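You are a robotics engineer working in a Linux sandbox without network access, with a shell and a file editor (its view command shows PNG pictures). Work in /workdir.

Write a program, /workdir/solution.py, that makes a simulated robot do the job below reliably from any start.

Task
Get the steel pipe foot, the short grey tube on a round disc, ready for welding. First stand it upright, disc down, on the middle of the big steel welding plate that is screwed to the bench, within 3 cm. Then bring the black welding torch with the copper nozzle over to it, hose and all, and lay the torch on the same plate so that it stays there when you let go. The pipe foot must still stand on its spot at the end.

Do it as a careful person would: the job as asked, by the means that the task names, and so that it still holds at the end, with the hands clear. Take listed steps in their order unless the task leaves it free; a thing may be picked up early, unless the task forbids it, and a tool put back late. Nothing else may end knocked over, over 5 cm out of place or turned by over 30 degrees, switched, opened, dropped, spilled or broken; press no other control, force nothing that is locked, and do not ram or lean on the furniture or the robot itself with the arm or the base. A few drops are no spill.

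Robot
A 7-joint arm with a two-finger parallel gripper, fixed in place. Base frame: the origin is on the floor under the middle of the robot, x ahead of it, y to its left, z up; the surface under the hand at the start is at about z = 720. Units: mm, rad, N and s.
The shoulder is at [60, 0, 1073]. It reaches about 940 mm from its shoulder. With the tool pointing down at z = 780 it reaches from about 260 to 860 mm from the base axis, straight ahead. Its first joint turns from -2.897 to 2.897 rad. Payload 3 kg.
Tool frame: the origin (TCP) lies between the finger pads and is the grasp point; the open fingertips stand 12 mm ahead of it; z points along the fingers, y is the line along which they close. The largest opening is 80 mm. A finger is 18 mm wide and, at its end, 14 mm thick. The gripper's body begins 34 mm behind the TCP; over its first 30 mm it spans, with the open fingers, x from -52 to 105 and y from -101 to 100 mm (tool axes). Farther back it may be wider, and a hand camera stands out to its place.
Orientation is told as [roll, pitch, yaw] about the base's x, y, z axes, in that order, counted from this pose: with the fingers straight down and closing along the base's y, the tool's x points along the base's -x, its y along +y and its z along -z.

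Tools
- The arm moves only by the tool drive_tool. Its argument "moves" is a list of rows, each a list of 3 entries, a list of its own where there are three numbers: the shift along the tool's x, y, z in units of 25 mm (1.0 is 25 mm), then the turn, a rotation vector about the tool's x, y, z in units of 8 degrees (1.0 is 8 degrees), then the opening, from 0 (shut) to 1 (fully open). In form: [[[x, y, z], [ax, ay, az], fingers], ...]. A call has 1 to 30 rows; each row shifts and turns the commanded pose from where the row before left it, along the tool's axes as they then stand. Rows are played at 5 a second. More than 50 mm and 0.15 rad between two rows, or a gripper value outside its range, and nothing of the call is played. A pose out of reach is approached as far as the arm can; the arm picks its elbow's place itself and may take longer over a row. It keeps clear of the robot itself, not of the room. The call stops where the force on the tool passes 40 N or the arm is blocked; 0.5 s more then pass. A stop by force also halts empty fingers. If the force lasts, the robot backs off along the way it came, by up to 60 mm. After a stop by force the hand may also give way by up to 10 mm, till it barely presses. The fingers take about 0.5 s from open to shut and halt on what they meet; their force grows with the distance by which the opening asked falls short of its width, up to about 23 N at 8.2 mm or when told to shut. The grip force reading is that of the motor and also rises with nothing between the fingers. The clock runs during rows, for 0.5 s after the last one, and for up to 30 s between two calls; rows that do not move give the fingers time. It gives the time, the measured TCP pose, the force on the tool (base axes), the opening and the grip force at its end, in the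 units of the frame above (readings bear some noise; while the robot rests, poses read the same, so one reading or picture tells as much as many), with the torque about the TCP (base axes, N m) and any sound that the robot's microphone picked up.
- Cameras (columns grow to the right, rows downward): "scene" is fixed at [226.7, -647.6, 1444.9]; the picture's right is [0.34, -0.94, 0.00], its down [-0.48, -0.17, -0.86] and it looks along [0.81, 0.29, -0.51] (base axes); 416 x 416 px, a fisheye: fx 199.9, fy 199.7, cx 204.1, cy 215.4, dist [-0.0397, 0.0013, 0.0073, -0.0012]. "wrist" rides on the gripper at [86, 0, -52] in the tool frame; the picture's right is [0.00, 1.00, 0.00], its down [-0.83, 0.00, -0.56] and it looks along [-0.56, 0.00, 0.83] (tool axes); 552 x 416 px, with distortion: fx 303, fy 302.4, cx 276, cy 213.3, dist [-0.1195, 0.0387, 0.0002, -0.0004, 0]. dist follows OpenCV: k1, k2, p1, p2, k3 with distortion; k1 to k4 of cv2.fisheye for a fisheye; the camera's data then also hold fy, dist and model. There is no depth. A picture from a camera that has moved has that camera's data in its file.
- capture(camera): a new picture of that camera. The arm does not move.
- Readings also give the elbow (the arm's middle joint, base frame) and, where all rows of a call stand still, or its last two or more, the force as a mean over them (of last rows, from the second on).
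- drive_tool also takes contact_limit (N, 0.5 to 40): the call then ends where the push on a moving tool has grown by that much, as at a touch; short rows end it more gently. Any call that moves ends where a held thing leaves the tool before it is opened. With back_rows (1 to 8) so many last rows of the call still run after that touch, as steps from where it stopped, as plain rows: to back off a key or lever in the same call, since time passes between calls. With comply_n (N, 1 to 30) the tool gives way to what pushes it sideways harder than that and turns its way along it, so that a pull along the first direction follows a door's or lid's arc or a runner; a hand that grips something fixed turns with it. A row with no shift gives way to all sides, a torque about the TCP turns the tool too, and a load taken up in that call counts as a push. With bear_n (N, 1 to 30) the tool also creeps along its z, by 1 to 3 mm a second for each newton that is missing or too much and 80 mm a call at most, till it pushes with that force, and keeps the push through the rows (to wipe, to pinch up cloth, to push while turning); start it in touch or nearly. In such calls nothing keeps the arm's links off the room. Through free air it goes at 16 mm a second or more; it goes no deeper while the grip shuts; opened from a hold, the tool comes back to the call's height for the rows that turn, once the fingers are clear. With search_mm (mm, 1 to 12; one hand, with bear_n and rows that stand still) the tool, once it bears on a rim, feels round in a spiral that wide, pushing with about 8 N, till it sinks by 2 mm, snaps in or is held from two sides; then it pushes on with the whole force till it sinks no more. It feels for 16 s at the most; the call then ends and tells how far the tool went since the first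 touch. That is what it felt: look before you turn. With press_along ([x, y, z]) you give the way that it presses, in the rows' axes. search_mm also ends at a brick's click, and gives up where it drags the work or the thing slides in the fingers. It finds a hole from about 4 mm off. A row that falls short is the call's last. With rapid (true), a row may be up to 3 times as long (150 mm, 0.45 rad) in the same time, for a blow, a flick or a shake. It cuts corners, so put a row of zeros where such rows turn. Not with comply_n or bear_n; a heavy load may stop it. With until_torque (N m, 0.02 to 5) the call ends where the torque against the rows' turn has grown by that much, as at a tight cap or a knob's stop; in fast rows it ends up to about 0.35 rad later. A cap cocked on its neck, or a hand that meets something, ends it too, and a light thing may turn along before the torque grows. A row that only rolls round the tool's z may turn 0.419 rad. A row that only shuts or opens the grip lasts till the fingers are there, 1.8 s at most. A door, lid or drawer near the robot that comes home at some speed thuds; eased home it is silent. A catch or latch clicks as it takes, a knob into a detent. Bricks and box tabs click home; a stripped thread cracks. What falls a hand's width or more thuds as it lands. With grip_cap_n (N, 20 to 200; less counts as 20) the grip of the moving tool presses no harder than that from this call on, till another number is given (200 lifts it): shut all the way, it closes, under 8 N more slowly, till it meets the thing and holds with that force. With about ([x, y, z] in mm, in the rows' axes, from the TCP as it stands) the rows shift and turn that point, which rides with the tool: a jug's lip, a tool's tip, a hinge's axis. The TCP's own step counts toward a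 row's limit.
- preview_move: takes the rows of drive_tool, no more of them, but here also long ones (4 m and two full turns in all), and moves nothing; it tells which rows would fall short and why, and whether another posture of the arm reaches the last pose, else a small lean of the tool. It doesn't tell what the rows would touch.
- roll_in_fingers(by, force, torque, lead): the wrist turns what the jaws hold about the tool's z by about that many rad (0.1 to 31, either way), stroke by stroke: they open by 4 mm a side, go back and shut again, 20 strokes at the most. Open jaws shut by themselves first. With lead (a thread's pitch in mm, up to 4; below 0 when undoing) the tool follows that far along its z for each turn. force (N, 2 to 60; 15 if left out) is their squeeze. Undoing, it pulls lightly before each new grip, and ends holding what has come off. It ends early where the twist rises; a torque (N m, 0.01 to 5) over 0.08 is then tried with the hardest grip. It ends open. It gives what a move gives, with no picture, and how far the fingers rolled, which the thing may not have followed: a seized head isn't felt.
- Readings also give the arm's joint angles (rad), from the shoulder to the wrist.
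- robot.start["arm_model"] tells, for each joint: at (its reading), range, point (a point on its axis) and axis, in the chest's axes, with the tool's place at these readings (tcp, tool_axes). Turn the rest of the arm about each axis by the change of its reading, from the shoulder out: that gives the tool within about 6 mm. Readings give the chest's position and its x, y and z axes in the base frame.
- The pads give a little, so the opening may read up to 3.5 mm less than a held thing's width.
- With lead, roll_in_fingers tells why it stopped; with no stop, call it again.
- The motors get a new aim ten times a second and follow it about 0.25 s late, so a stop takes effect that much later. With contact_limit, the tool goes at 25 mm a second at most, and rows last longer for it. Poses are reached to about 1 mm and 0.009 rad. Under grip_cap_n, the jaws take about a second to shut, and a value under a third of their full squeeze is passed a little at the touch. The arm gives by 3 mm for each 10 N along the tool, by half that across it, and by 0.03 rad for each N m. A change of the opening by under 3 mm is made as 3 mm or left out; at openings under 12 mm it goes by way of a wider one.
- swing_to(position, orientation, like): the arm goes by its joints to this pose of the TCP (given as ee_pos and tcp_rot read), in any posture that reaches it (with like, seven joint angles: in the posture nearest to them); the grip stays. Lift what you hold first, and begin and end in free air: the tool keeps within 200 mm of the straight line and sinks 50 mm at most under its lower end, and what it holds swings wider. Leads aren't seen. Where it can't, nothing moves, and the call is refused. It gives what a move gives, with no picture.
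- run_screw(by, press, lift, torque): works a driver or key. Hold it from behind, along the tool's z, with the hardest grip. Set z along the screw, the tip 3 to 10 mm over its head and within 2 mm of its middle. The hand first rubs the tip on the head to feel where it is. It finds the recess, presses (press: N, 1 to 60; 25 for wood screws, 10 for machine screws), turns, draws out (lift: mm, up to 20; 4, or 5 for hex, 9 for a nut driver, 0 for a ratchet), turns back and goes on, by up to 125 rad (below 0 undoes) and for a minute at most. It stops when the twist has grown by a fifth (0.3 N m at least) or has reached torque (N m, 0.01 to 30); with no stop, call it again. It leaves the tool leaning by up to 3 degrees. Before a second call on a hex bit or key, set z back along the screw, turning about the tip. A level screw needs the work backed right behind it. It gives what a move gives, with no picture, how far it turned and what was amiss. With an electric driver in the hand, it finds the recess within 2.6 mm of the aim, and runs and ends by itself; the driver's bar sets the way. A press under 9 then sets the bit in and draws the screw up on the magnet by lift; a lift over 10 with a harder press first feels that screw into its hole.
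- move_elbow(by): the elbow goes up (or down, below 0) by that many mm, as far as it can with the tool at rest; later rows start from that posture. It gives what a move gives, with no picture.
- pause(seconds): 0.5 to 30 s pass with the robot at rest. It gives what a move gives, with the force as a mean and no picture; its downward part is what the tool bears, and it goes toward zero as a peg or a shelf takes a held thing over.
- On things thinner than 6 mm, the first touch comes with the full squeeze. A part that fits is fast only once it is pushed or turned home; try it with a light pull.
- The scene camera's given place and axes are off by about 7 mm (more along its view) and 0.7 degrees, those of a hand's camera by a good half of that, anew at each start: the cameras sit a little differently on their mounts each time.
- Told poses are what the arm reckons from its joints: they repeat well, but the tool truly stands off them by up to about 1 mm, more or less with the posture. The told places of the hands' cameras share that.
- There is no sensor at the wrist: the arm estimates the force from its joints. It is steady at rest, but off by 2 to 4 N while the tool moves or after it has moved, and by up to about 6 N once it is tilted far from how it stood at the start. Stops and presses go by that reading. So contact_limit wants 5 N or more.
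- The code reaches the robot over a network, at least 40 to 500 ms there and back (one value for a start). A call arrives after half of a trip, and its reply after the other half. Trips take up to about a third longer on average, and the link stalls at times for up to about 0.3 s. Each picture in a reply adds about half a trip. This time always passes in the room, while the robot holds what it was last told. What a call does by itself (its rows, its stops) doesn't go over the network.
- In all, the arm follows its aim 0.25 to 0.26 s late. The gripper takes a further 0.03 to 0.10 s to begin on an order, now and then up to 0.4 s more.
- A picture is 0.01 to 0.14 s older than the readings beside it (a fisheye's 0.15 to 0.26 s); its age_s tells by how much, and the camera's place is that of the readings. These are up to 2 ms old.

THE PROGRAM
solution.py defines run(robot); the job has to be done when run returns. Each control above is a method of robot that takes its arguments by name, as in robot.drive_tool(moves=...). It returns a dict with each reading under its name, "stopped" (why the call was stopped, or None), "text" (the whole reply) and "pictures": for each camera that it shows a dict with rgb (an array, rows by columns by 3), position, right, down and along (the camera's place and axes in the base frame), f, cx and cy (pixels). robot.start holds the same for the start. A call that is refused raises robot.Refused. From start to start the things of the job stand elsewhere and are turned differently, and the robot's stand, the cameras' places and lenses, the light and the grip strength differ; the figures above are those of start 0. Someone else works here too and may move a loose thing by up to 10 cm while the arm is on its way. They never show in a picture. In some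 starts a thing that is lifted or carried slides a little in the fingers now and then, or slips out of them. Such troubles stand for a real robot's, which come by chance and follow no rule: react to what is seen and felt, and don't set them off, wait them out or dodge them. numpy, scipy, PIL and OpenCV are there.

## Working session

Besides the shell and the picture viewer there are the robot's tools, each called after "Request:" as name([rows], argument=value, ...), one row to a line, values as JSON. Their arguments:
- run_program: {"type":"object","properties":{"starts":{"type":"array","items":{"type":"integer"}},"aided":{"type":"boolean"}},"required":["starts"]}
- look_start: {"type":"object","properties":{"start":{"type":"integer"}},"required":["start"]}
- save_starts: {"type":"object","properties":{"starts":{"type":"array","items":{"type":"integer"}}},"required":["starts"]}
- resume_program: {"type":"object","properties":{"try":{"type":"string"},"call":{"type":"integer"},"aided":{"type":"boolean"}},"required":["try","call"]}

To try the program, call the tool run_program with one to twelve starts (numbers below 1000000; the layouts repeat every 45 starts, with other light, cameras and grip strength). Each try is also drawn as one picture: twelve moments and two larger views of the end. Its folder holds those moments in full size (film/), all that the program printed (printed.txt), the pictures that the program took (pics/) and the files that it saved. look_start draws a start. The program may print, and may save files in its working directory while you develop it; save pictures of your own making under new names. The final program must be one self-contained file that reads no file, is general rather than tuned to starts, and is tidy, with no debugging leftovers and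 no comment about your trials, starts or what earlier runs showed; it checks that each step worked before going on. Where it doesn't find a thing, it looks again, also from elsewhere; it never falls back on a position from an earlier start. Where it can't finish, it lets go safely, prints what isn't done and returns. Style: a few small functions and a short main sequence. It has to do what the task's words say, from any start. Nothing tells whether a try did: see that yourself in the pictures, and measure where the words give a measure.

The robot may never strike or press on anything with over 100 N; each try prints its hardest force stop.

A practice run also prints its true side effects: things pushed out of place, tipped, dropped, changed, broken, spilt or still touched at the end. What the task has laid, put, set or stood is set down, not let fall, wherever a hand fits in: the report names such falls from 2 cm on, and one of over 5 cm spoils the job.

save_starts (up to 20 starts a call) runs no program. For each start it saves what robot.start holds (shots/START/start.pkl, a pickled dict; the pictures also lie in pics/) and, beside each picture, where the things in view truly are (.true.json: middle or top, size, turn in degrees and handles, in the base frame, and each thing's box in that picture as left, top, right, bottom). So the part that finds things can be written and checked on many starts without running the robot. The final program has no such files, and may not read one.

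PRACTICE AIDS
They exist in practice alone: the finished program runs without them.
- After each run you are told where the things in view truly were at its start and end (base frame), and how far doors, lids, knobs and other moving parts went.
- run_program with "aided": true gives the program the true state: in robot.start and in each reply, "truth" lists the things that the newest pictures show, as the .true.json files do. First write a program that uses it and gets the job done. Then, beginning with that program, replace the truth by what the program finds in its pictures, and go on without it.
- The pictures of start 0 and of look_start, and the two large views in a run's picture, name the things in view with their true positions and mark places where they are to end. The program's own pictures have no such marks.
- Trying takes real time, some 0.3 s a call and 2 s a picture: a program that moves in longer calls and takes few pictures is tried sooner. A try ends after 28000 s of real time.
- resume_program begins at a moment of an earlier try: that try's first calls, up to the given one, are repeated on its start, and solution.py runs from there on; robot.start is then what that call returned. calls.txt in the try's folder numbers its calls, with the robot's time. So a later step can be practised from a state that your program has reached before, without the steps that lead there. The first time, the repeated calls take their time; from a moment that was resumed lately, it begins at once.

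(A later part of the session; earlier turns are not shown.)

```bash
cd /workdir/dev && ./final; ls /workdir/runs/049_start311/pics | tail; cat /workdir/solution.py
```

```text
1
643 ../solution.py
180_wrist.json
180_wrist.png
182_wrist.json
182_wrist.png
186_wrist.json
186_wrist.png
189_wrist.json
189_wrist.png
"""Stand the pipe foot on the middle of the welding plate, then lay the torch beside it.

Things are found by matching their outlines to the wrist camera's pictures, and looked at again after each step.
Places in the horizontal plane are complex numbers (x + iy, mm); angles are in rad.
"""
from collections import namedtuple
from contextlib import suppress

import cv2
import numpy as np
from scipy.spatial.transform import Rotation

BENCH_Z, PLATE_Z = 720, 732
PLATE_HALF = 200 + 150j
SHOULDER = 60
TRAVEL_Z = 980
ATTEMPTS = 15
SURE = 1.55  # the least score at which a match counts as the thing

Find = namedtuple("Find", "score at turn roll", defaults=[0.0])


def unit(angle):
    return np.exp(1j * angle)


def wrap(angle, middle=0.0):
    return (angle - middle + np.pi) % (2 * np.pi) - np.pi + middle


def bearing(at):
    return np.angle(at - SHOULDER)


def best(finds):
    return max(finds, key=lambda find: find.score)


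# ---------------------------------------------------------------- seeing

def lines(*ends, count=10):
    return np.concatenate([np.linspace(a, b, count) for a, b in ends])


def rings(*radii):
    return np.outer(radii, unit(np.arange(20) * np.pi / 10)).ravel()


def plate_outlines(*offsets):
    corners = [PLATE_HALF + d + 1j * d for d in offsets]
    return lines(*[(s * c, k * c.conjugate()) for c in corners for s in (1, -1) for k in (1, -1)], count=7)


# A model lists (colour cue, height above the support, weight, points seen from above).
PLATE = [("grey", 12, 1, plate_outlines(-3, -12, -50)), ("beige", 6, 1, plate_outlines(4, 14))]
CLAMP = [("red", 46, 1, rings(4, 9)), ("red", 46, -1, rings(22))]
FOOT = [("grey", 4, 0.5, rings(15, 24, 31)), ("beige", 2, 0.5, rings(38, 46)),
        ("edge", 4, 1.4, rings(33)), ("edge", 4, -1.4, rings(27, 42)),
        ("shade", 55, 0.7, rings(5, 11)), ("shade", 55, -0.7, rings(15.5, 20))]
# The torch's origin is its grip, behind the trigger; x points to the neck, y to the trigger's side.
TORCH = [("teal", 30, 1, lines((29 - 2j, 72 - 2j), (29 + 2j, 72 + 2j))),
         ("teal", 30, -1, lines((-25, 19), (25 - 14j, 75 - 14j), (83, 125), count=6)),
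         ("red", 17, 0.7, lines((34 + 21j, 81 + 21j))),
         ("copper", 18, 0.7, lines((195 + 38j, 225 + 68j))),
         ("dark", 24, 0.7, lines((-31 - 13j, 89 - 13j), (-31 + 13j, 25 + 13j), (-75, -40))),
         ("dark", 20, -0.7, lines((-31 - 22j, 89 - 22j), (-65 + 22j, 25 + 22j), (-75 - 20j, -43 - 20j)))]


def rolled(model, roll):
    """The torch's model as it looks once the hose has rolled it about its handle, nozzle up."""
    for cue, height, weight, points in model:
        section = (points.imag + 1j * (height - 15)) * unit(0 if cue == "dark" else roll)
        yield cue, 15 + section.imag.mean(), weight, points.real + 1j * section.real


def bench_colour(pictures):
    """The bench top is the largest bright surface in view; it sets the white balance."""
    pixels = np.concatenate([p["rgb"][:280].reshape(-1, 3) for p in pictures]).astype(float)
    light = pixels.sum(1)
    low, high = np.percentile(light, [75, 93])
    return np.median(pixels[(light >= low) & (light <= high)], axis=0)


def add_cues(picture, white):
    """Rate every pixel for each colour cue; the pixels of the open fingers count for nothing."""
    rgb = cv2.GaussianBlur(picture["rgb"].astype(np.float32), (0, 0), 0.8)
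    r, g, b = np.moveaxis(np.log(rgb / white + 0.04), -1, 0)
    shade = -(r + g + b) / 3

    def ramp(value, low, high):
        return np.clip((value - low) / (high - low), 0, 1)

    grey = ramp(b - r, 0.03, 0.11)
    edge = ramp(np.hypot(*np.gradient(shade)), 0.01, 0.05)
    cues = dict(shade=shade, dark=ramp(shade, 0.3, 1.1), edge=edge, grey=grey, beige=1 - grey,
                teal=ramp(np.minimum(g, b) - r, 0.12, 0.3), red=ramp(r - g, 0.25, 0.55),
                copper=ramp(r - b, 0.2, 0.45))
    rows, columns = np.indices(shade.shape)
    clear = (rows < 285) | (abs(columns - picture["cx"]) < 95)
    return {**picture, **{name: (cue * clear).astype(np.float32) for name, cue in cues.items()}}


def top_view(picture, cue, places, z):
    """The cue as it is seen at these places of the horizontal plane at height z."""
    points = np.stack([places.real, places.imag, np.full(places.shape, z)], -1) - picture["position"]
    x, y, depth = (points @ np.array(picture[axis]) for axis in ("right", "down", "along"))
    x, y = x / np.maximum(depth, 1), y / np.maximum(depth, 1)
    r2 = x * x + y * y
    bend = 1 + picture["dist"][0] * r2 + picture["dist"][1] * r2 * r2
    u = np.where((depth > 1) & (r2 < 2), picture["cx"] + picture["f"] * x * bend, -9)
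    v = np.clip(picture["cy"] + picture["fy"] * y * bend, -9, 9999)
    return cv2.remap(picture[cue], u.astype(np.float32), v.astype(np.float32), cv2.INTER_LINEAR)


def match(picture, model, level, near, span, step, turns, roll):
    """The model's best place within span of near, and its best turn."""
    model = list(rolled(model, roll))
    half = int(span / step)
    rim = int(max(abs(points).max() for *_, points in model) / step) + 1
    axis = step * np.arange(-half - rim, half + rim + 1)
    places = near + axis[:, None] + 1j * axis
    views = [top_view(picture, cue, places, level + height) * (weight / len(points))
             for cue, height, weight, points in model]
    finds = []
    for turn in turns:
        score = np.zeros((2 * half + 1,) * 2, np.float32)
        for view, (*_, points) in zip(views, model):
            for cell in np.round(points * unit(turn) / step) + rim + 1j * rim:
                score += view[int(cell.real):, int(cell.imag):][:len(score), :len(score)]
        i, j = np.unravel_index(score.argmax(), score.shape)
        finds.append(Find(float(score[i, j]), places[i + rim, j + rim], turn, roll))
    return best(finds)


def find(picture, model, level, near, span):
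    """Search coarsely through all turns, then finely round the best."""
    is_round = model is not PLATE and model is not TORCH
    step = 10 if model is PLATE else 4 if span > 200 else 2.5
    rolls = np.radians([0, 55, 30, 85, -20] if model is TORCH else [0])
    turns = [0] if is_round else np.radians(range(0, 360, 5))
    coarse = best(match(picture, model, level, near, span, step, turns, roll) for roll in rolls[:2])
    turns = [0] if is_round else coarse.turn + np.radians(np.arange(-7, 8))
    return best(match(picture, model, level, coarse.at, 4 * step, 1, turns, roll) for roll in rolls)


# ---------------------------------------------------------------- moving

class Missed(Exception):
    """The thing is not in the fingers, or has left them."""


class Blocked(Missed):
    """The hand met something on its way down."""


def tool_axes(yaw, pitch, roll=0.0):
    return Rotation.from_euler("xyz", [roll, pitch, yaw]) * Rotation.from_euler("y", np.pi)


def wrist_yaw(yaw, at):
    """The same yaw, counted so that it lies within the wrist's range at that place."""
    return wrap(yaw, bearing(at) + np.pi / 4)


class Hand:
    """The gripper: its pose, what it feels, and its moves."""

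    def __init__(self, robot):
        self.robot, self.opening, self.idle_loads = robot, 1.0, []
        self.read(robot.start)

    def read(self, state):
        """Take in a reply. Loads are counted from what the empty hand reads in free air."""
        x, y, self.z = state["ee_pos"]
        self.roll, self.pitch, yaw = state["tcp_rot"]
        self.at = x + 1j * y
        self.yaw = wrist_yaw(yaw, self.at)
        self.gap, self.stopped = state["finger_gap"], state.get("stopped")
        self.elbow_aside = abs(state["joint angles"][2]) > 0.7
        load = np.array([*state["ft_force"], state["torque"][2]])
        if self.opening == 1 and self.z > 830 and not self.stopped:
            self.idle_loads.append(load)
        fx, fy, fz, self.twist = load - np.median(self.idle_loads or [0], axis=0)
        self.pull, self.burden = fx + 1j * fy, -fz

    def move(self, at, z, yaw, pitch=0.0, roll=0.0, speed=200, **options):
        """Go straight to a pose; False if the move was stopped on the way."""
        start = np.array([self.at.real, self.at.imag, self.z, self.yaw, self.pitch, self.roll])
        change = np.array([at.real, at.imag, z, yaw, pitch, roll]) - start
        count = int(max(np.linalg.norm(change[:3]) * 5 / speed, abs(change[3:]).sum() / 0.12)) + 1
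        axes = [tool_axes(*(start + change * k / count)[3:]) for k in range(count + 1)]
        rows = [[(a.inv().apply(change[:3]) / count / 25).tolist(),
                 ((a.inv() * b).as_rotvec(degrees=True) / 8).tolist(), self.opening]
                for a, b in zip(axes, axes[1:])]
        for first in range(0, count, 30):
            self.read(self.robot.drive_tool(moves=rows[first:first + 30], **options))
            if self.stopped:
                return False
        return True

    def move_z(self, z, **options):
        return self.move(self.at, z, self.yaw, self.pitch, self.roll, **options)

    def travel(self, at, z, yaw, pitch):
        """Cross the bench high up, by the joints, so that the arm arrives with its elbow on top."""
        if self.z < TRAVEL_Z - 10:
            self.move_z(TRAVEL_Z)
        like = [float(bearing(at)), 0.4, 0, 1.8, 0, 0.9, float(bearing(at) - yaw)]
        try:
            self.read(self.robot.swing_to(position=[at.real, at.imag, z], orientation=[0, pitch, wrap(yaw)], like=like))
        except self.robot.Refused:
            self.move(at, z, yaw, pitch)

    def set_fingers(self, *openings):
        self.opening = openings[-1]
        self.read(self.robot.drive_tool(moves=[[[0, 0, 0], [0, 0, 0], opening] for opening in openings]))

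    def check_hold(self):
        if self.gap < 10:
            raise Missed

    def grip(self, at, z, *angles):
        """Feel the way down to the grip pose and shut the fingers."""
        self.move(at, z, *angles, speed=14, contact_limit=12)
        if self.z > z + 14:
            raise Blocked
        self.set_fingers(0.0)

    def set_down(self, z):
        """Lower the held thing till it bears; where it meets something early, press on gently."""
        for _ in range(2):
            if self.z > z + 8:
                self.move_z(z - 16, speed=14, contact_limit=8)

    def let_go(self):
        """Open slowly, so that the thing settles between the fingers, and rise clear of it."""
        held = min(self.gap / 80 + 0.04, 1) if self.gap > 10 else 1
        self.set_fingers(*np.repeat(np.linspace(held, 1, 13 if held < 1 else 1), 2).tolist())
        self.move_z(max(self.z, 880), speed=120)
        if self.burden > 3.5:
            self.shed_hose()

    def shed_hose(self):
        """The hose hangs on the gripper's body: dip one side, or else the other, and draw it out from under."""
        at, across = self.at, 1j * unit(self.yaw)
        first = np.copysign(1, (self.pull / across).real)
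        for side in (first, -first):
            self.move(at + 120 * side * across, 850, self.yaw, 0, 0.7 * side, contact_limit=12)
            if self.burden < 3:
                break
        self.move_z(TRAVEL_Z)

    def hover(self, target, distance, tilt, yaw):
        """Bring the camera to this distance from a place on the bench, tilted from the vertical."""
        pitch = np.radians(26) - tilt
        lens = tool_axes(yaw, pitch).apply([86, 0, -52])
        at = target - distance * np.sin(tilt) * unit(yaw) - complex(*lens[:2])
        z = BENCH_Z + distance * np.cos(tilt) - lens[2]
        yaw = wrist_yaw(yaw, at)
        if abs(at - self.at) > 150 or abs(yaw - self.yaw) > 0.8 or self.elbow_aside:
            self.travel(at, max(z, TRAVEL_Z), yaw, pitch)
        if abs(at - self.at) + abs(z - self.z) + 100 * abs(yaw - self.yaw) + 100 * abs(pitch - self.pitch) > 8:
            self.move(at, z, yaw, pitch)


# ---------------------------------------------------------------- finding the things

class Bench:
    """What is known of the bench. Its own frame has the plate's middle as origin and y away from the robot."""

    def __init__(self, hand):
        self.hand, self.middle, self.axis = hand, None, 1
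        self.white, self.overview, self.latest = None, [], None
        self.clamps, self.foot, self.torch = [], None, None

    def local(self, at):
        return (at - self.middle) / self.axis

    def world(self, place):
        return self.middle + place * self.axis

    def inset(self, at):
        """How far a place lies inside the plate's edges."""
        place = self.local(at)
        return np.minimum(PLATE_HALF.real - abs(place.real), PLATE_HALF.imag - abs(place.imag))

    def near_machines(self, at):
        """Whether a place lies at the back of the bench, beside the plate, where the machines stand."""
        return self.local(at).imag > -110 and self.inset(at) < -30

    def level(self, at):
        return PLATE_Z if self.inset(at) > 0 else BENCH_Z

    def picture(self):
        raw = self.hand.robot.capture(camera="wrist")["pictures"]["wrist"]
        return raw if self.white is None else add_cues(raw, self.white)

    def survey(self, bearings, radius):
        """Take overlapping pictures of everything within reach."""
        shots = []
        for angle in np.radians(bearings):
            self.hand.hover(SHOULDER + radius * unit(angle), 600, np.radians(25), angle)
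            shots.append((self.picture(), SHOULDER + radius * unit(angle)))
        if self.white is None:
            self.white = bench_colour([picture for picture, _ in shots])
        self.overview = [(add_cues(picture, self.white), middle) for picture, middle in shots]

    def candidates(self, model, fresh):
        """Likely places of a thing, best first, from one survey after another."""
        for bearings, radius in (((50, 10, -30), 570), ((-30, 15, 60), 430), ((70, 30, -10, -50), 680)):
            if fresh or not self.overview:
                self.survey(bearings, radius)
            finds = [find(picture, model, BENCH_Z, middle, 420) for picture, middle in self.overview]
            finds = [f for f in finds if 200 < abs(f.at - SHOULDER) < 920]
            yield from sorted(finds, key=lambda f: -f.score)[:2]
            fresh = True

    def find_plate(self):
        """Set the bench's frame by the plate, and note the earth clamp that sits on it."""
        for guess in self.candidates(PLATE, fresh=False):
            self.hand.hover(guess.at, 450, np.radians(22), bearing(guess.at))
            picture = self.picture()
            plate = find(picture, PLATE, BENCH_Z, guess.at, 120)
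            if plate.score > 1.5:
                self.middle, self.axis = plate.at, unit(plate.turn)
                if self.local(SHOULDER).imag > 0:
                    self.axis = -self.axis
                clamp = find(picture, CLAMP, PLATE_Z, plate.at, 190)
                self.clamps = [clamp] if clamp.score > 0.4 else []
                return True
        return False

    def glance(self, model, near, span=130):
        """Find the foot or the torch near a place from where the camera is now."""
        picture = self.latest = self.picture()
        seen = find(picture, model, self.level(near), near, span)
        if self.level(seen.at) != self.level(near):
            seen = find(picture, model, self.level(seen.at), seen.at, 30)
        return seen if seen.score > SURE else None

    def rise(self, model, seen):
        """How far above its support the thing lies, if a close look shows it where it was seen before."""
        picture = self.picture()
        rises, least = ((0, 12, 24, 36), SURE) if model is TORCH else ((0,), SURE - 0.25)
        for rise in rises:
            again = find(picture, model, self.level(seen.at) + rise, seen.at, 40)
            if again.score > least and abs(again.at - seen.at) < 16 and abs(wrap(again.turn - seen.turn)) < 0.2:
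                return rise
        raise Missed

    def inspect(self, model, guess):
        """Look closely, following the thing until it lies where the camera is aimed."""
        for _ in range(3):
            if model is TORCH:
                target = guess.at + 60 * unit(guess.turn) - 50 * unit(bearing(guess.at))
                self.hand.hover(target, 330, np.radians(8), torch_yaw(guess))
            else:
                self.hand.hover(guess.at, 260, np.radians(26), bearing(guess.at))
            seen = self.glance(model, guess.at, 190)
            if seen is None or (abs(seen.at - guess.at) < 40 and abs(wrap(seen.turn - guess.turn)) < 0.6):
                return seen
            guess = seen
        return seen

    def locate(self, model, guess):
        """Look where the thing is thought to be; failing that, search the whole bench."""
        seen = guess and self.inspect(model, guess)
        if not seen:
            for hint in self.candidates(model, fresh=guess is not None):
                seen = self.inspect(model, hint)
                if seen:
                    break
        return seen


def pick(hand, bench, model, seen, grip_pose):
    """Close in on a thing, make sure that it is still there, and grip it."""
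    at, z, *angles = grip_pose
    x, y, down = tool_axes(*angles).apply([0, 0, 1])
    slant = (x + 1j * y) / down
    hand.move(at + 150 * slant, z + 150, *angles)
    if not hand.move(at + 55 * slant, z + 55, *angles, contact_limit=14):
        raise Blocked
    rise = bench.rise(model, seen)
    hand.grip(at + rise * slant, z + rise, *angles)
    if not 25 < hand.gap < 54:
        raise Missed


# ---------------------------------------------------------------- the pipe foot

FOOT_SPOT = -6 - 6j  # in the bench's frame; a little to the near side, for reach
FOOT_GRIP = 35  # above its disc's underside
FOOT_CARRY_Z = 804  # low, in case it slips, but with the fingertips above its rim once it stands on the plate


def stand_foot(hand, bench):
    """Carry the foot to the plate's middle. The hand leans outward, for reach."""
    spot, lean = bench.world(FOOT_SPOT), np.radians(-18)
    for _ in range(ATTEMPTS):
        foot = bench.foot = bench.locate(FOOT, bench.foot)
        if not foot:
            return False
        if abs(foot.at - spot) < 14:
            return True
        with suppress(Missed):
            pick(hand, bench, FOOT, foot, (foot.at, bench.level(foot.at) + FOOT_GRIP, bearing(foot.at), lean))
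            if hand.move_z(FOOT_CARRY_Z, speed=100):
                hand.move(spot, FOOT_CARRY_Z, bearing(spot), lean, speed=120)
            bench.foot = foot._replace(at=hand.at)
            hand.check_hold()
            hand.set_down(PLATE_Z + FOOT_GRIP)
        hand.let_go()
    return False


def foot_in_place(bench):
    """Whether the foot still stands on its spot."""
    bench.foot = bench.locate(FOOT, bench.foot)
    return bench.foot and abs(bench.local(bench.foot.at) - FOOT_SPOT) < 19


# ---------------------------------------------------------------- the torch

# Discs (place, radius) in the torch's frame: its outline with the first stretch of hose, and the open hand.
TORCH_DISCS = ([(x, 23) for x in range(-15, 90, 20)] + [(45 + 17j, 9), (80 + 17j, 9), (110, 10), (135, 7)]
               + [(162 + k * (1 + 1j), 11) for k in range(0, 80, 18)] + [(-45, 12), (-70, 6), (-95, -4), (-125, -16)])
HAND_DISCS = [(47j, 12), (-47j, 12)] + [(1j * y, 8) for y in range(-75, 76, 25)]
NOZZLE_TIP = 237 + 72j
CARRY_Z, SWING_Z = 830, 1000
TAUT = 13  # N: at this pull the hose has no slack left


def torch_yaw(torch):
    """Of the two ways round that the hand can grip the torch, the one that leaves the wrist most room."""
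    middle = bearing(torch.at) + np.pi / 4
    return middle + wrap(2 * (torch.turn - middle)) / 2


def torch_grip(bench, torch):
    """The grip pose: leaning outward for reach, and away from the machines behind the torch."""
    yaw = torch_yaw(torch)
    lean = np.radians(8) * unit(bearing(torch.at) - yaw)
    z = bench.level(torch.at) + 17
    if not bench.near_machines(torch.at):
        return torch.at, z, yaw, -lean.real, 0.0
    side = np.clip(2 * (bench.axis / unit(yaw)).real, -1, 1)
    return torch.at - 14j * side * unit(yaw), z + 6 * abs(side), yaw, -lean.real, side * np.radians(12)


def cramped(bench, torch):
    """Whether the last picture shows a machine where the hand's body would come down beside the handle."""
    patch = np.arange(-30, 31, 10)[:, None] + 1j * np.arange(40, 81, 5)
    sides = [torch.at + side * patch * unit(torch.turn) for side in (1, -1)]
    cover = max(np.mean(top_view(bench.latest, "grey", side, BENCH_Z) * (bench.inset(side) < -10)) for side in sides)
    return cover > 0.33 and bench.near_machines(torch.at)


def torch_margin(bench, at, turn, *rolls):
    """How well the torch lies on the plate: the room that its middle and its handle have to spare."""
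    places = [bench.local(at + place * unit(turn)) for place in (27, *(82 + 30j * np.cos(rolls)))]
    return np.min([[150 - abs(place.real), 130 - abs(place.imag)] for place in places], axis=(0, 1))


class Tow:
    """Carries the gripped torch from its home, where it first lay, and lets it turn the way its hose wants it."""

    def __init__(self, hand, bench, torch, home):
        self.hand, self.bench, self.home = hand, bench, home
        self.offset = hand.yaw - torch.turn
        self.pitch, self.spare = hand.pitch, 20
        self.side = np.sign(bench.local(home).real)

    @property
    def turn(self):
        return self.hand.yaw - self.offset

    def homeward(self, vector):
        """A vector counted with x towards the torch's home and y towards the bench's back."""
        vector = vector / self.bench.axis
        return self.side * vector.real + 1j * vector.imag

    def hose_leaves(self, low, high):
        """Whether the hose leaves the torch between these angles, counted from homeward towards the bench's back."""
        return low < np.angle(self.homeward(-unit(self.turn))) < high

    def held_back(self):
        """Whether the hose pulls hard, or pulls and has no bend to give way with."""
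        return self.homeward(self.hand.pull).real > (2.3 if self.hose_leaves(-0.55, 1.7) else 7)

    def crossing_height(self):
        """High, to lift the hose over what lies on the bench; but low where it could land on a machine."""
        return CARRY_Z if self.hose_leaves(0, 1.3) else SWING_Z - 30

    def step(self, at, z, give=0.8):
        """Move a little, and give way to the hose's twist by so many rad for each N m."""
        hand = self.hand
        hand.move(at, z, hand.yaw + np.clip(give * hand.twist, -0.3, 0.3), self.pitch, speed=120)
        self.bench.torch = Find(0, hand.at, self.turn)
        hand.check_hold()

    def go(self, aim, z):
        """Go in short steps to aim(), or as far as the hose allows."""
        for _ in range(20):
            way, rise = aim() - self.hand.at, z - self.hand.z
            against = -(self.hand.pull * unit(-np.angle(way))).real
            if against > TAUT and abs(way) > 10:
                break
            share = min(1, (60 if against < 8 else 25) / max(np.hypot(abs(way), rise), 1))
            self.step(self.hand.at + way * share, self.hand.z + rise * share)
            if share == 1 or self.hand.stopped:
                break

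    def lane(self, x, y):
        """An aim x from the plate's middle towards the torch's home, with torch and hose in front of all else."""
        def aim():
            depth = max(self.homeward(place * unit(self.turn)).imag for place in (NOZZLE_TIP, 162, -220))
            return self.bench.world(x * self.side + 1j * min(y, -depth - 30))
        return aim

    def berth(self, nearby=False):
        """Where to lay the torch as it is turned now: well on the plate, clear of foot and clamp, towards home."""
        bench, along = self.bench, unit(self.turn)
        at = bench.world(self.side * np.arange(0, 181, 3)[:, None] + 1j * np.arange(-135, 0, 3)).ravel()
        if nearby:
            at = at[np.argsort(abs(at - self.hand.at))[:200]]
        clearance = np.min([abs(at + place * along - obstacle.at) - radius - 29
                            for place, radius in TORCH_DISCS + HAND_DISCS
                            for obstacle in (bench.foot, *bench.clamps)], axis=0)
        margin = torch_margin(bench, at, self.turn, 0, 1.2)
        merit = (0.6 * np.minimum(clearance, 24) + 2 * np.minimum(clearance, 7)
                 + np.minimum(margin, self.spare) + 2 * np.minimum(margin, 10)
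                 + np.minimum(bench.inset(at), 25) + 0.2 * np.minimum(bench.inset(at + NOZZLE_TIP * along), 0)
                 - 0.2 * abs(at - self.home) - 3 * np.maximum(abs(at - SHOULDER) - 795, 0))
        return at[merit.argmax()]

    def draw_slack(self):
        """Pull more hose along the bench's front than the berth needs."""
        for x, z in ((200, SWING_Z), (-100, SWING_Z), (-170, 780)):
            self.go(self.lane(x, -400), z)
        self.go(self.lane(40, -180), self.crossing_height())
        self.spare = 13

    def bring(self, slid):
        """Bring the torch over its berth, in line with its hose, so that the hose does not sweep the bench."""
        self.hand.move_z(790, speed=60)
        self.hand.check_hold()
        x = self.homeward(self.hand.at - self.bench.middle).real
        y = np.clip(self.bench.local(self.hand.at - 250 * unit(self.turn)).imag, -380, -130)
        for x, z in ((x - 20, 790), (x - 20, SWING_Z), (min(x, 200), SWING_Z)):
            self.go(self.lane(x, y), z)
        if slid or self.held_back():
            self.draw_slack()
        self.go(self.berth, self.crossing_height())
        self.go(self.berth, CARRY_Z)

    def settle(self):
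        """Sink onto the berth. Giving way less and less averages out the errors of the twist readings."""
        hand = self.hand
        for give in (0.8, 0.7, 0.5):
            self.step(hand.at, CARRY_Z - 10 * give, give)
            self.go(self.berth, CARRY_Z)
        for z in (800, 775, 760):
            self.step(self.berth(nearby=True), z, 0.3)
        hand.set_down(PLATE_Z + 17)
        for _ in range(3):
            if hand.z < PLATE_Z + 26 or not self.hose_leaves(0, 1.75):
                break
            self.step(hand.at + (7 * self.side - 9j) * self.bench.axis, hand.z + 10, 0)  # ease the hose off the clamp
            hand.set_down(PLATE_Z + 17)


def pull_out(hand, bench, torch, by_nozzle):
    """Draw a torch whose handle can't be reached towards the bench's front, by its nozzle or its tail."""
    place, bend = (203 + 42j, np.pi / 4) if by_nozzle else (-95, 0)
    hold = Find(0, torch.at + place * unit(torch.turn), torch.turn + bend)
    yaw = torch_yaw(hold)
    lean = np.radians(np.interp(abs(hold.at - SHOULDER), [740, 820], [0, 14])) * unit(bearing(hold.at) - yaw)
    angles = yaw, -lean.real, lean.imag
    hand.move(hold.at, TRAVEL_Z, *angles)
    hand.move(hold.at, 880, *angles)
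    hand.grip(hold.at, bench.level(hold.at) + 19, *angles)
    hand.move(hold.at - 120j * bench.axis, hand.z, *angles, contact_limit=15)


def stays(hand, bench, torch):
    """Whether the torch is still in the same place a while later."""
    hand.robot.pause(seconds=3)
    later = bench.glance(TORCH, torch.at)
    return later and abs(later.at - torch.at) < 4


def lay_torch(hand, bench):
    """Lay the torch on the plate, and again if it fell or its hose drew it away; each time less margin will do."""
    home = laid = None
    layings = pulls = 0
    blocked = dropped = False
    for _ in range(ATTEMPTS):
        torch = bench.torch = bench.locate(TORCH, bench.torch)
        if not torch:
            return False
        margin = torch_margin(bench, torch.at, torch.turn, torch.roll)
        if not dropped and margin > np.clip(12 - 10 * layings, -15, 2):
            if stays(hand, bench, torch):
                return True
            continue
        home = home or torch.at
        try:
            if blocked or cramped(bench, torch):
                blocked, pulls = False, pulls + 1
                pull_out(hand, bench, torch, by_nozzle=pulls % 2)
            else:
                pick(hand, bench, TORCH, torch, torch_grip(bench, torch))
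                tow, dropped = Tow(hand, bench, torch, home), True
                tow.bring(slid=laid is not None and abs(torch.at - laid) > 15)
                tow.settle()
                layings, laid, dropped = layings + 1, hand.at, False
        except Missed as trouble:
            blocked = isinstance(trouble, Blocked) and bench.near_machines(torch.at)
        hand.let_go()
    return False


# ---------------------------------------------------------------- the job

def prepare_weld(hand, bench):
    """Do the steps in their order, and tell how far they got."""
    if not bench.find_plate():
        return "Not done: the welding plate was not found; foot and torch are untouched."
    for _ in range(2):
        if not stand_foot(hand, bench):
            return "Not done: the pipe foot does not stand on the plate's middle, so the torch was not laid beside it."
        if not lay_torch(hand, bench):
            return "Not done: the pipe foot was stood on the plate, but the torch does not lie there."
        if foot_in_place(bench):
            return "Done: the pipe foot stands on the plate's middle and the torch lies beside it."
    return "Not done: the torch lies on the plate, but the pipe foot has left its spot."


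def run(robot):
    hand = Hand(robot)
    print(prepare_weld(hand, Bench(hand)))
    hand.move_z(max(hand.z, TRAVEL_Z))
```

```bash
cd /workdir/runs/049_start311/pics; ls; python3 -c "
from PIL import Image
ims=[Image.open(f'{n}_wrist.png') for n in (180,182,186,189)]
W=Image.new('RGB',(1104*3//2,832*3//2))
for i,m in enumerate(ims): W.paste(m.resize((828,624),Image.LANCZOS),((i%2)*828,(i//2)*624))
W.save('/workdir/dev/t.png')"; cat ../printed.txt | tail -20
```

```text
180_wrist.json
180_wrist.png
182_wrist.json
182_wrist.png
186_wrist.json
186_wrist.png
189_wrist.json
189_wrist.png
[('welding torch', {'name': 'welding torch', 'centre': [565.0, 483.0, 766.0], 'size': [310.0, 93.0, 30.0], 'yaw': -14.0, 'tilt': 18, 'foot_top_z': [702.0, 831.0], 'handles': [[618.0, 500.0, 778.0]]})]
[('welding torch', {'name': 'welding torch', 'centre': [565.0, 483.0, 766.0], 'size': [310.0, 93.0, 30.0], 'yaw': -14.0, 'tilt': 18, 'foot_top_z': [702.0, 831.0], 'handles': [[618.0, 500.0, 778.0]]})]
[('welding torch', {'name': 'welding torch', 'centre': [565.0, 483.0, 766.0], 'size': [310.0, 93.0, 30.0], 'yaw': -14.0, 'tilt': 18, 'foot_top_z': [702.0, 831.0], 'handles': [[618.0, 500.0, 778.0]]})]
[('welding torch', {'name': 'welding torch', 'centre': [565.0, 483.0, 766.0], 'size': [310.0, 93.0, 30.0], 'yaw': -14.0, 'tilt': 18, 'foot_top_z': [702.0, 831.0], 'handles': [[618.0, 500.0, 778.0]]})]
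```

View /workdir/dev/t.png

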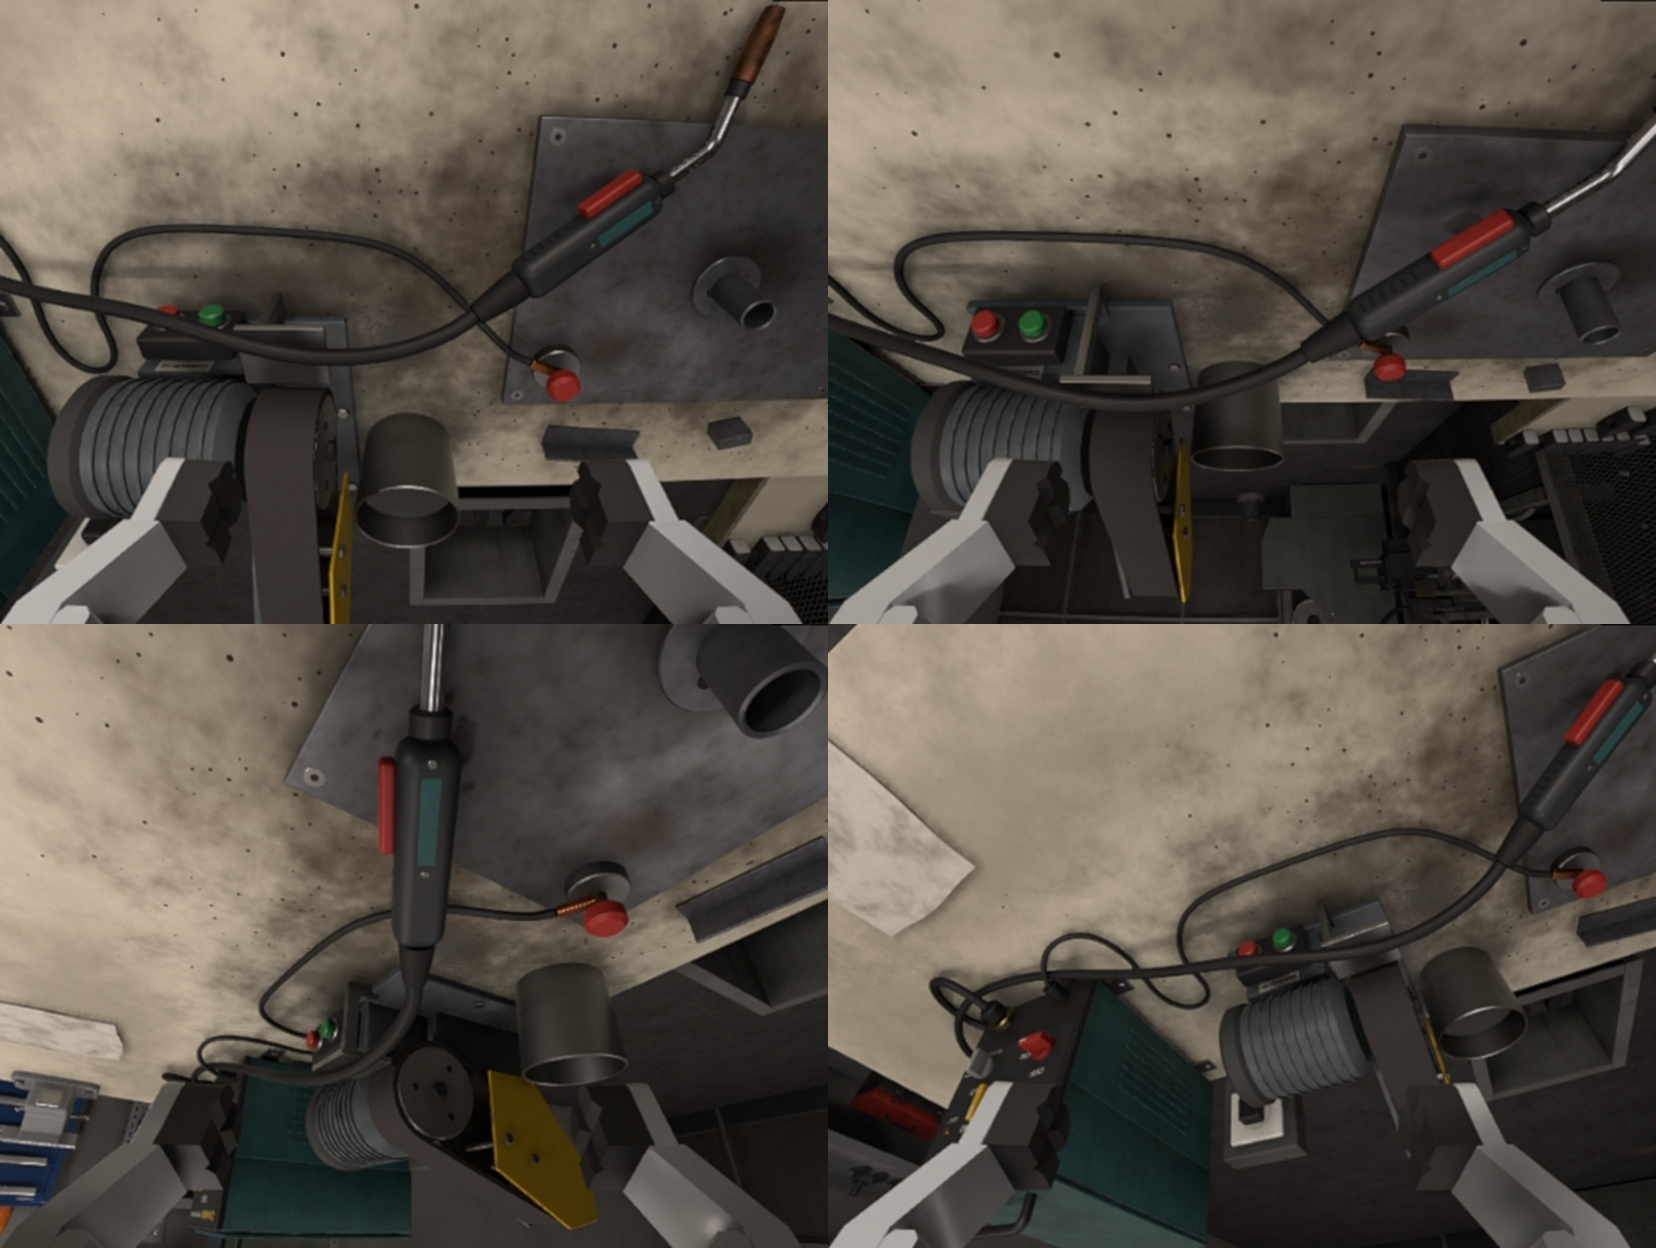

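```bash
cd /workdir/dev; cat steps; echo; cat lg; echo; cat res; echo; cat build; echo; cat p3_dev.py; echo; cat hooks.py | head -80; ls /workdir/runs | tail -30; head -20 /workdir/runs/048_start311/calls.txt
```

```text
#!/bin/bash
d=$(ls -d /workdir/runs/*_start$1 | sort -V | tail -1); grep "DETAIL step\|RESULT easy\|RESULT laid\|RESULT slipped" $d/log.txt | sed -n "${2:-1},${3:-40}p" | sed 's/DETAIL step //;s/ gap 3[34].*//;s/drag //;s/twist //;s/RESULT //;s/\[.*//' | tr '\n' ';'; echo

#!/bin/bash
d=$(ls -d /workdir/runs/*_start$1 | sort -V | tail -1); sed -n "${2:-1},${3:-\$}p" $d/log.txt | sed 's/drive_tool//;s/, /,/g;s/\.0 / /g;s/stopped in //;s/the force on the tool//;s/changed by as much as was.*|/felt |/'

#!/bin/bash
for s in "$@"; do d=$(ls -d /workdir/runs/*_start$s | sort -V | tail -1); echo -n "== $s: "; grep RESULT $d/log.txt | grep -v "${SKIP:-glance\|RESULT plate\|RESULT clamp\|RESULT cover 0.[01]\|laid refused}" | sed 's/RESULT //;s/  */ /g;s/glance //;s/ tilt0//g;s/ z73[23]//' | sed 's/ foot (-\?1\?[0-9],-\?1\?[0-9])//;s/^margin -[0-9][0-9][0-9] \(.*\) centre.*/\1]/;s/^\(margin [0-9.]*\) .*/\1/;s/^\(laid (.*\) \[.*/\1/;s/ [0-9]*x[0-9]* a/ a/' | uniq | head -${N:-20} | tr '\n' ';'; echo -n " el$(grep -o ' el [0-9]*' $d/log.txt | cut -c5- | sort -n | head -1)"; echo; done

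#!/bin/bash
cd /workdir/dev; cat p1_vision.py p2_motion.py p3_dev.py > ../solution.py; python3 -c "import ast;ast.parse(open('/workdir/solution.py').read())"



# ---- dev hooks
import sys; sys.path.insert(0,'/workdir/dev')
from hooks import log, wrap_run
run = wrap_run(run, globals())

import numpy as np, json
from spy import Spy
S={}
def truth(T):
    o={}
    if 'welding plate' in T: P=T['welding plate'];e=np.exp(1j*np.radians(P['yaw']));o['plate']=(complex(*P['top'][:2])+e*(10+10j),np.angle(e),720)
    if 'steel pipe foot' in T: f=T['steel pipe foot'];o['foot']=(complex(*f['centre'][:2]),0,f['centre'][2]-27)
    if 'welding torch' in T: t=T['welding torch'];e=np.exp(1j*np.radians(t['yaw']));o['torch']=(complex(*t['handles'][0][:2])+27*e,np.angle(-e),t['handles'][0][2]-15)
    return o
def fmt(x):
    if isinstance(x,(complex,np.complexfloating)): return f"({x.real:.0f},{x.imag:.0f})"
    if isinstance(x,(float,np.floating)): return f"{x:.2f}" if abs(x)<1 else f"{x:.1f}" if abs(x)<50 else f"{x:.0f}"
    if hasattr(x,'score'): return f"s{x.score:.2f}"
    return str(x)
def state():
    T=S['r'].T;tr=truth(T)
    if len(tr)<3: return ''
    O,b,_=tr['plate'];L=lambda p:(p-O)/np.exp(1j*b);at,turn,z=tr['torch'];t=T['welding torch']
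    return f"[grip {fmt(L(at))} z{z:.0f} t{(t['yaw']-np.degrees(b)+180)%360-180:.0f} tilt{t['tilt']} centre {fmt(L(complex(*t['centre'][:2])))} foot {fmt(L(tr['foot'][0]))} tilt{T['steel pipe foot']['tilt']}]"
def log(*a,quiet=False):
    r=S['r'];out=[fmt(x) for x in a];tr=truth(r.T)
    name=a[1] if a[0]=='glance' else a[0]
    if name in tr and hasattr(a[-1],'score'):
        at,turn,z=tr[name];f=a[-1];d=(f.at-at)/np.exp(1j*turn);k=2 if name=='plate' else 1
        out.append(f"err{fmt(d)}"+('' if name=='foot' else f"{np.degrees(np.angle(np.exp(1j*k*(f.turn-turn)))/k):.0f}"))
    if a[0] in('margin','laid','slipped'): out.append(state())
    r.say('DETAIL' if quiet else 'RESULT',*out)
    if a[0]=='step' and S.get('film'):
        S['k']=S.get('k',-1)+1
        if S['k']%S['film']==0:
            r.tag=f"{S['k']} {out[1]}{out[2]}";r.capture(camera='scene');r.tag=''
def rag_place(p,O,b):
    import cv2
    X,Y=np.meshgrid(np.arange(560,1120,3.),np.arange(-440,-100,3.));P=O+np.exp(1j*b)*(X+1j*Y)
    from p1_vision import top_view
    rgb=cv2.GaussianBlur(p['rgb'].astype(np.float32),(0,0),1.2);V=np.stack([top_view({**p,'c':rgb[...,k].copy()},'c',P,724) for k in range(3)],-1)+4
    ch=np.log(V[...,2]/V[...,0]);L=V.sum(-1);ok=L>.55*np.percentile(L,70)
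    m=(ch>np.median(ch[ok])+.045)&ok
    m=cv2.morphologyEx(m.astype(np.uint8),cv2.MORPH_OPEN,np.ones((4,4)));m=cv2.morphologyEx(m,cv2.MORPH_CLOSE,np.ones((9,9)))
    n,lab,st,c=cv2.connectedComponentsWithStats(m)
    if n<2: return 'none'
    k=1+st[1:,4].argmax();pts=np.stack([X[lab==k],Y[lab==k]],-1).astype(np.float32);c,wh,a=cv2.minAreaRect(pts)
    return f"({pts[:,0].mean()-862:.0f},{pts[:,1].mean()+302:.0f}) {wh[0]:.0f}x{wh[1]:.0f} a{(a+45)%90-45:.0f}"
def wrap_run(run,G):
    def go(robot):
        import os,types,variant
        S['r']=r=Spy(robot);variant.apply(G,int(os.getcwd().split('start')[-1]));run(r);r.say('RESULT END',state())
        if G.get('RAG',True):
            try:
                h=G['Hand'](types.SimpleNamespace(start=r.pause(seconds=2),drive_tool=r.drive_tool,swing_to=r.swing_to,Refused=r.Refused));O,b,_=truth(r.T)['plate'];at=O+np.exp(1j*b)*(720-200j)
                h.move_z(1050);h.hover(at,750,np.radians(32),G['bearing'](at));r.tag='rag';p=r.capture(camera='wrist')['pictures']['wrist']
                r.say('RESULT rag',rag_place(p,O,b))
            except Exception as e: r.say('RESULT hook',repr(e))
    return go
046_start210
046_start211
046_start212
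046_start213
046_start214
047_start180
047_start193
047_start215
047_start216
047_start217
047_start218
047_start219
047_start220
047_start221
047_start222
047_start223
047_start224
048_start300
048_start311
048_start322
048_start333
048_start344
048_start355
048_start366
048_start377
048_start388
048_start399
048_start410
048_start421
049_start311
1 2.2 s swing_to
2 2.3 s capture
3 4.4 s swing_to
4 4.6 s capture
5 6.6 s swing_to
6 6.7 s capture
7 10.7 s swing_to
8 10.8 s capture
9 14.3 s swing_to
10 15.4 s drive_tool
11 15.5 s capture
12 16.9 s drive_tool
13 21.6 s drive_tool
14 21.7 s capture
15 22.8 s drive_tool
16 24.0 s drive_tool
17 25.3 s drive_tool
18 25.4 s capture
19 26.5 s drive_tool
20 26.6 s capture
```

```bash
cd /workdir/dev; cat /workdir/runs/048_start311/calls.txt | cut -c1-200 | sed -n 1,150p | awk '{print}' | cut -c1-170 | tail -110; cat judge.py; cat last.py
```

```text
38 69.2 s drive_tool
39 69.3 s capture
40 74.3 s drive_tool
41 76.1 s drive_tool
42 77.5 s drive_tool
43 79.0 s drive_tool
44 79.9 s drive_tool
45 81.1 s drive_tool
46 82.4 s drive_tool
47 83.6 s drive_tool
48 84.6 s drive_tool
49 85.9 s drive_tool
50 87.1 s drive_tool
51 88.3 s drive_tool
52 89.4 s drive_tool
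53 90.4 s drive_tool
54 91.5 s drive_tool
55 92.7 s drive_tool
56 93.9 s drive_tool
57 95.1 s drive_tool
58 96.5 s drive_tool
59 97.5 s drive_tool
60 98.5 s drive_tool
61 99.5 s drive_tool
62 100.6 s drive_tool
63 101.8 s drive_tool
64 103.1 s drive_tool
65 104.5 s drive_tool
66 105.7 s drive_tool
67 107.0 s drive_tool
68 108.0 s drive_tool
69 109.4 s drive_tool
70 110.7 s drive_tool
71 111.9 s drive_tool
72 112.7 s drive_tool
73 113.6 s drive_tool
74 114.4 s drive_tool
75 115.3 s drive_tool
76 116.4 s drive_tool
77 117.2 s drive_tool
78 118.1 s drive_tool
79 118.9 s drive_tool
80 119.9 s drive_tool
81 121.0 s drive_tool
82 121.8 s drive_tool
83 123.1 s drive_tool
84 124.5 s drive_tool
85 125.3 s drive_tool
86 127.2 s drive_tool
87 128.5 s drive_tool
88 129.3 s drive_tool
89 131.4 s drive_tool
90 132.8 s drive_tool
91 133.6 s drive_tool
92 135.6 s drive_tool
93 136.9 s drive_tool
94 143.2 s drive_tool
95 144.8 s drive_tool
96 146.1 s drive_tool
97 150.8 s swing_to
98 151.6 s drive_tool
99 151.7 s capture
100 153.8 s drive_tool
101 158.2 s drive_tool
102 158.4 s capture
103 163.6 s drive_tool
104 164.8 s drive_tool
105 166.2 s drive_tool
106 167.5 s drive_tool
107 168.3 s drive_tool
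108 169.6 s drive_tool
109 170.8 s drive_tool
110 172.0 s drive_tool
111 173.0 s drive_tool
112 174.1 s drive_tool
113 175.3 s drive_tool
114 176.5 s drive_tool
115 177.8 s drive_tool
116 178.8 s drive_tool
117 180.0 s drive_tool
118 181.3 s drive_tool
119 182.5 s drive_tool
120 183.7 s drive_tool
121 184.9 s drive_tool
122 186.2 s drive_tool
123 187.4 s drive_tool
124 188.5 s drive_tool
125 189.6 s drive_tool
126 190.7 s drive_tool
127 192.7 s drive_tool
128 194.4 s drive_tool
129 195.2 s drive_tool
130 196.6 s drive_tool
131 198.2 s drive_tool
132 199.1 s drive_tool
133 200.5 s drive_tool
134 202.3 s drive_tool
135 203.2 s drive_tool
136 204.6 s drive_tool
137 206.2 s drive_tool
138 212.4 s drive_tool
139 213.8 s drive_tool
140 215.4 s drive_tool
141 215.6 s capture
142 219.7 s pause
143 219.8 s capture
144 223.4 s swing_to
145 224.6 s drive_tool
146 224.7 s capture
147 225.9 s drive_tool
import sys,numpy as np
def J(rows):
    for s,f,p,yaw,t in rows:
        e=np.exp(1j*np.radians(yaw));P=complex(*p);F=(complex(*f)-P)/e;T=(complex(*t[:2])-P)/e
        print(s,f"foot {abs(F):.0f} mm from goal mark, {abs(F-10-10j):.0f} from visible middle | torch rel. goal ({T.real:.0f},{T.imag:.0f}) z{t[2]} zone margin {min(160-abs(T.real),120-abs(T.imag)):.0f}, plate-edge margin {min(200-abs(T.real-10),150-abs(T.imag-10)):.0f}")
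import sys,glob,os
from view import *
F=[];L=[]
for s in sys.argv[2:]:
    W=sorted(glob.glob(rundir(s)+'/pics/*_wrist.png'),key=lambda f:int(os.path.basename(f).split('_')[0]));F.append(W[-int(sys.argv[1])]);L.append(s)
mont(F,'t.png',4,.72,L)
```

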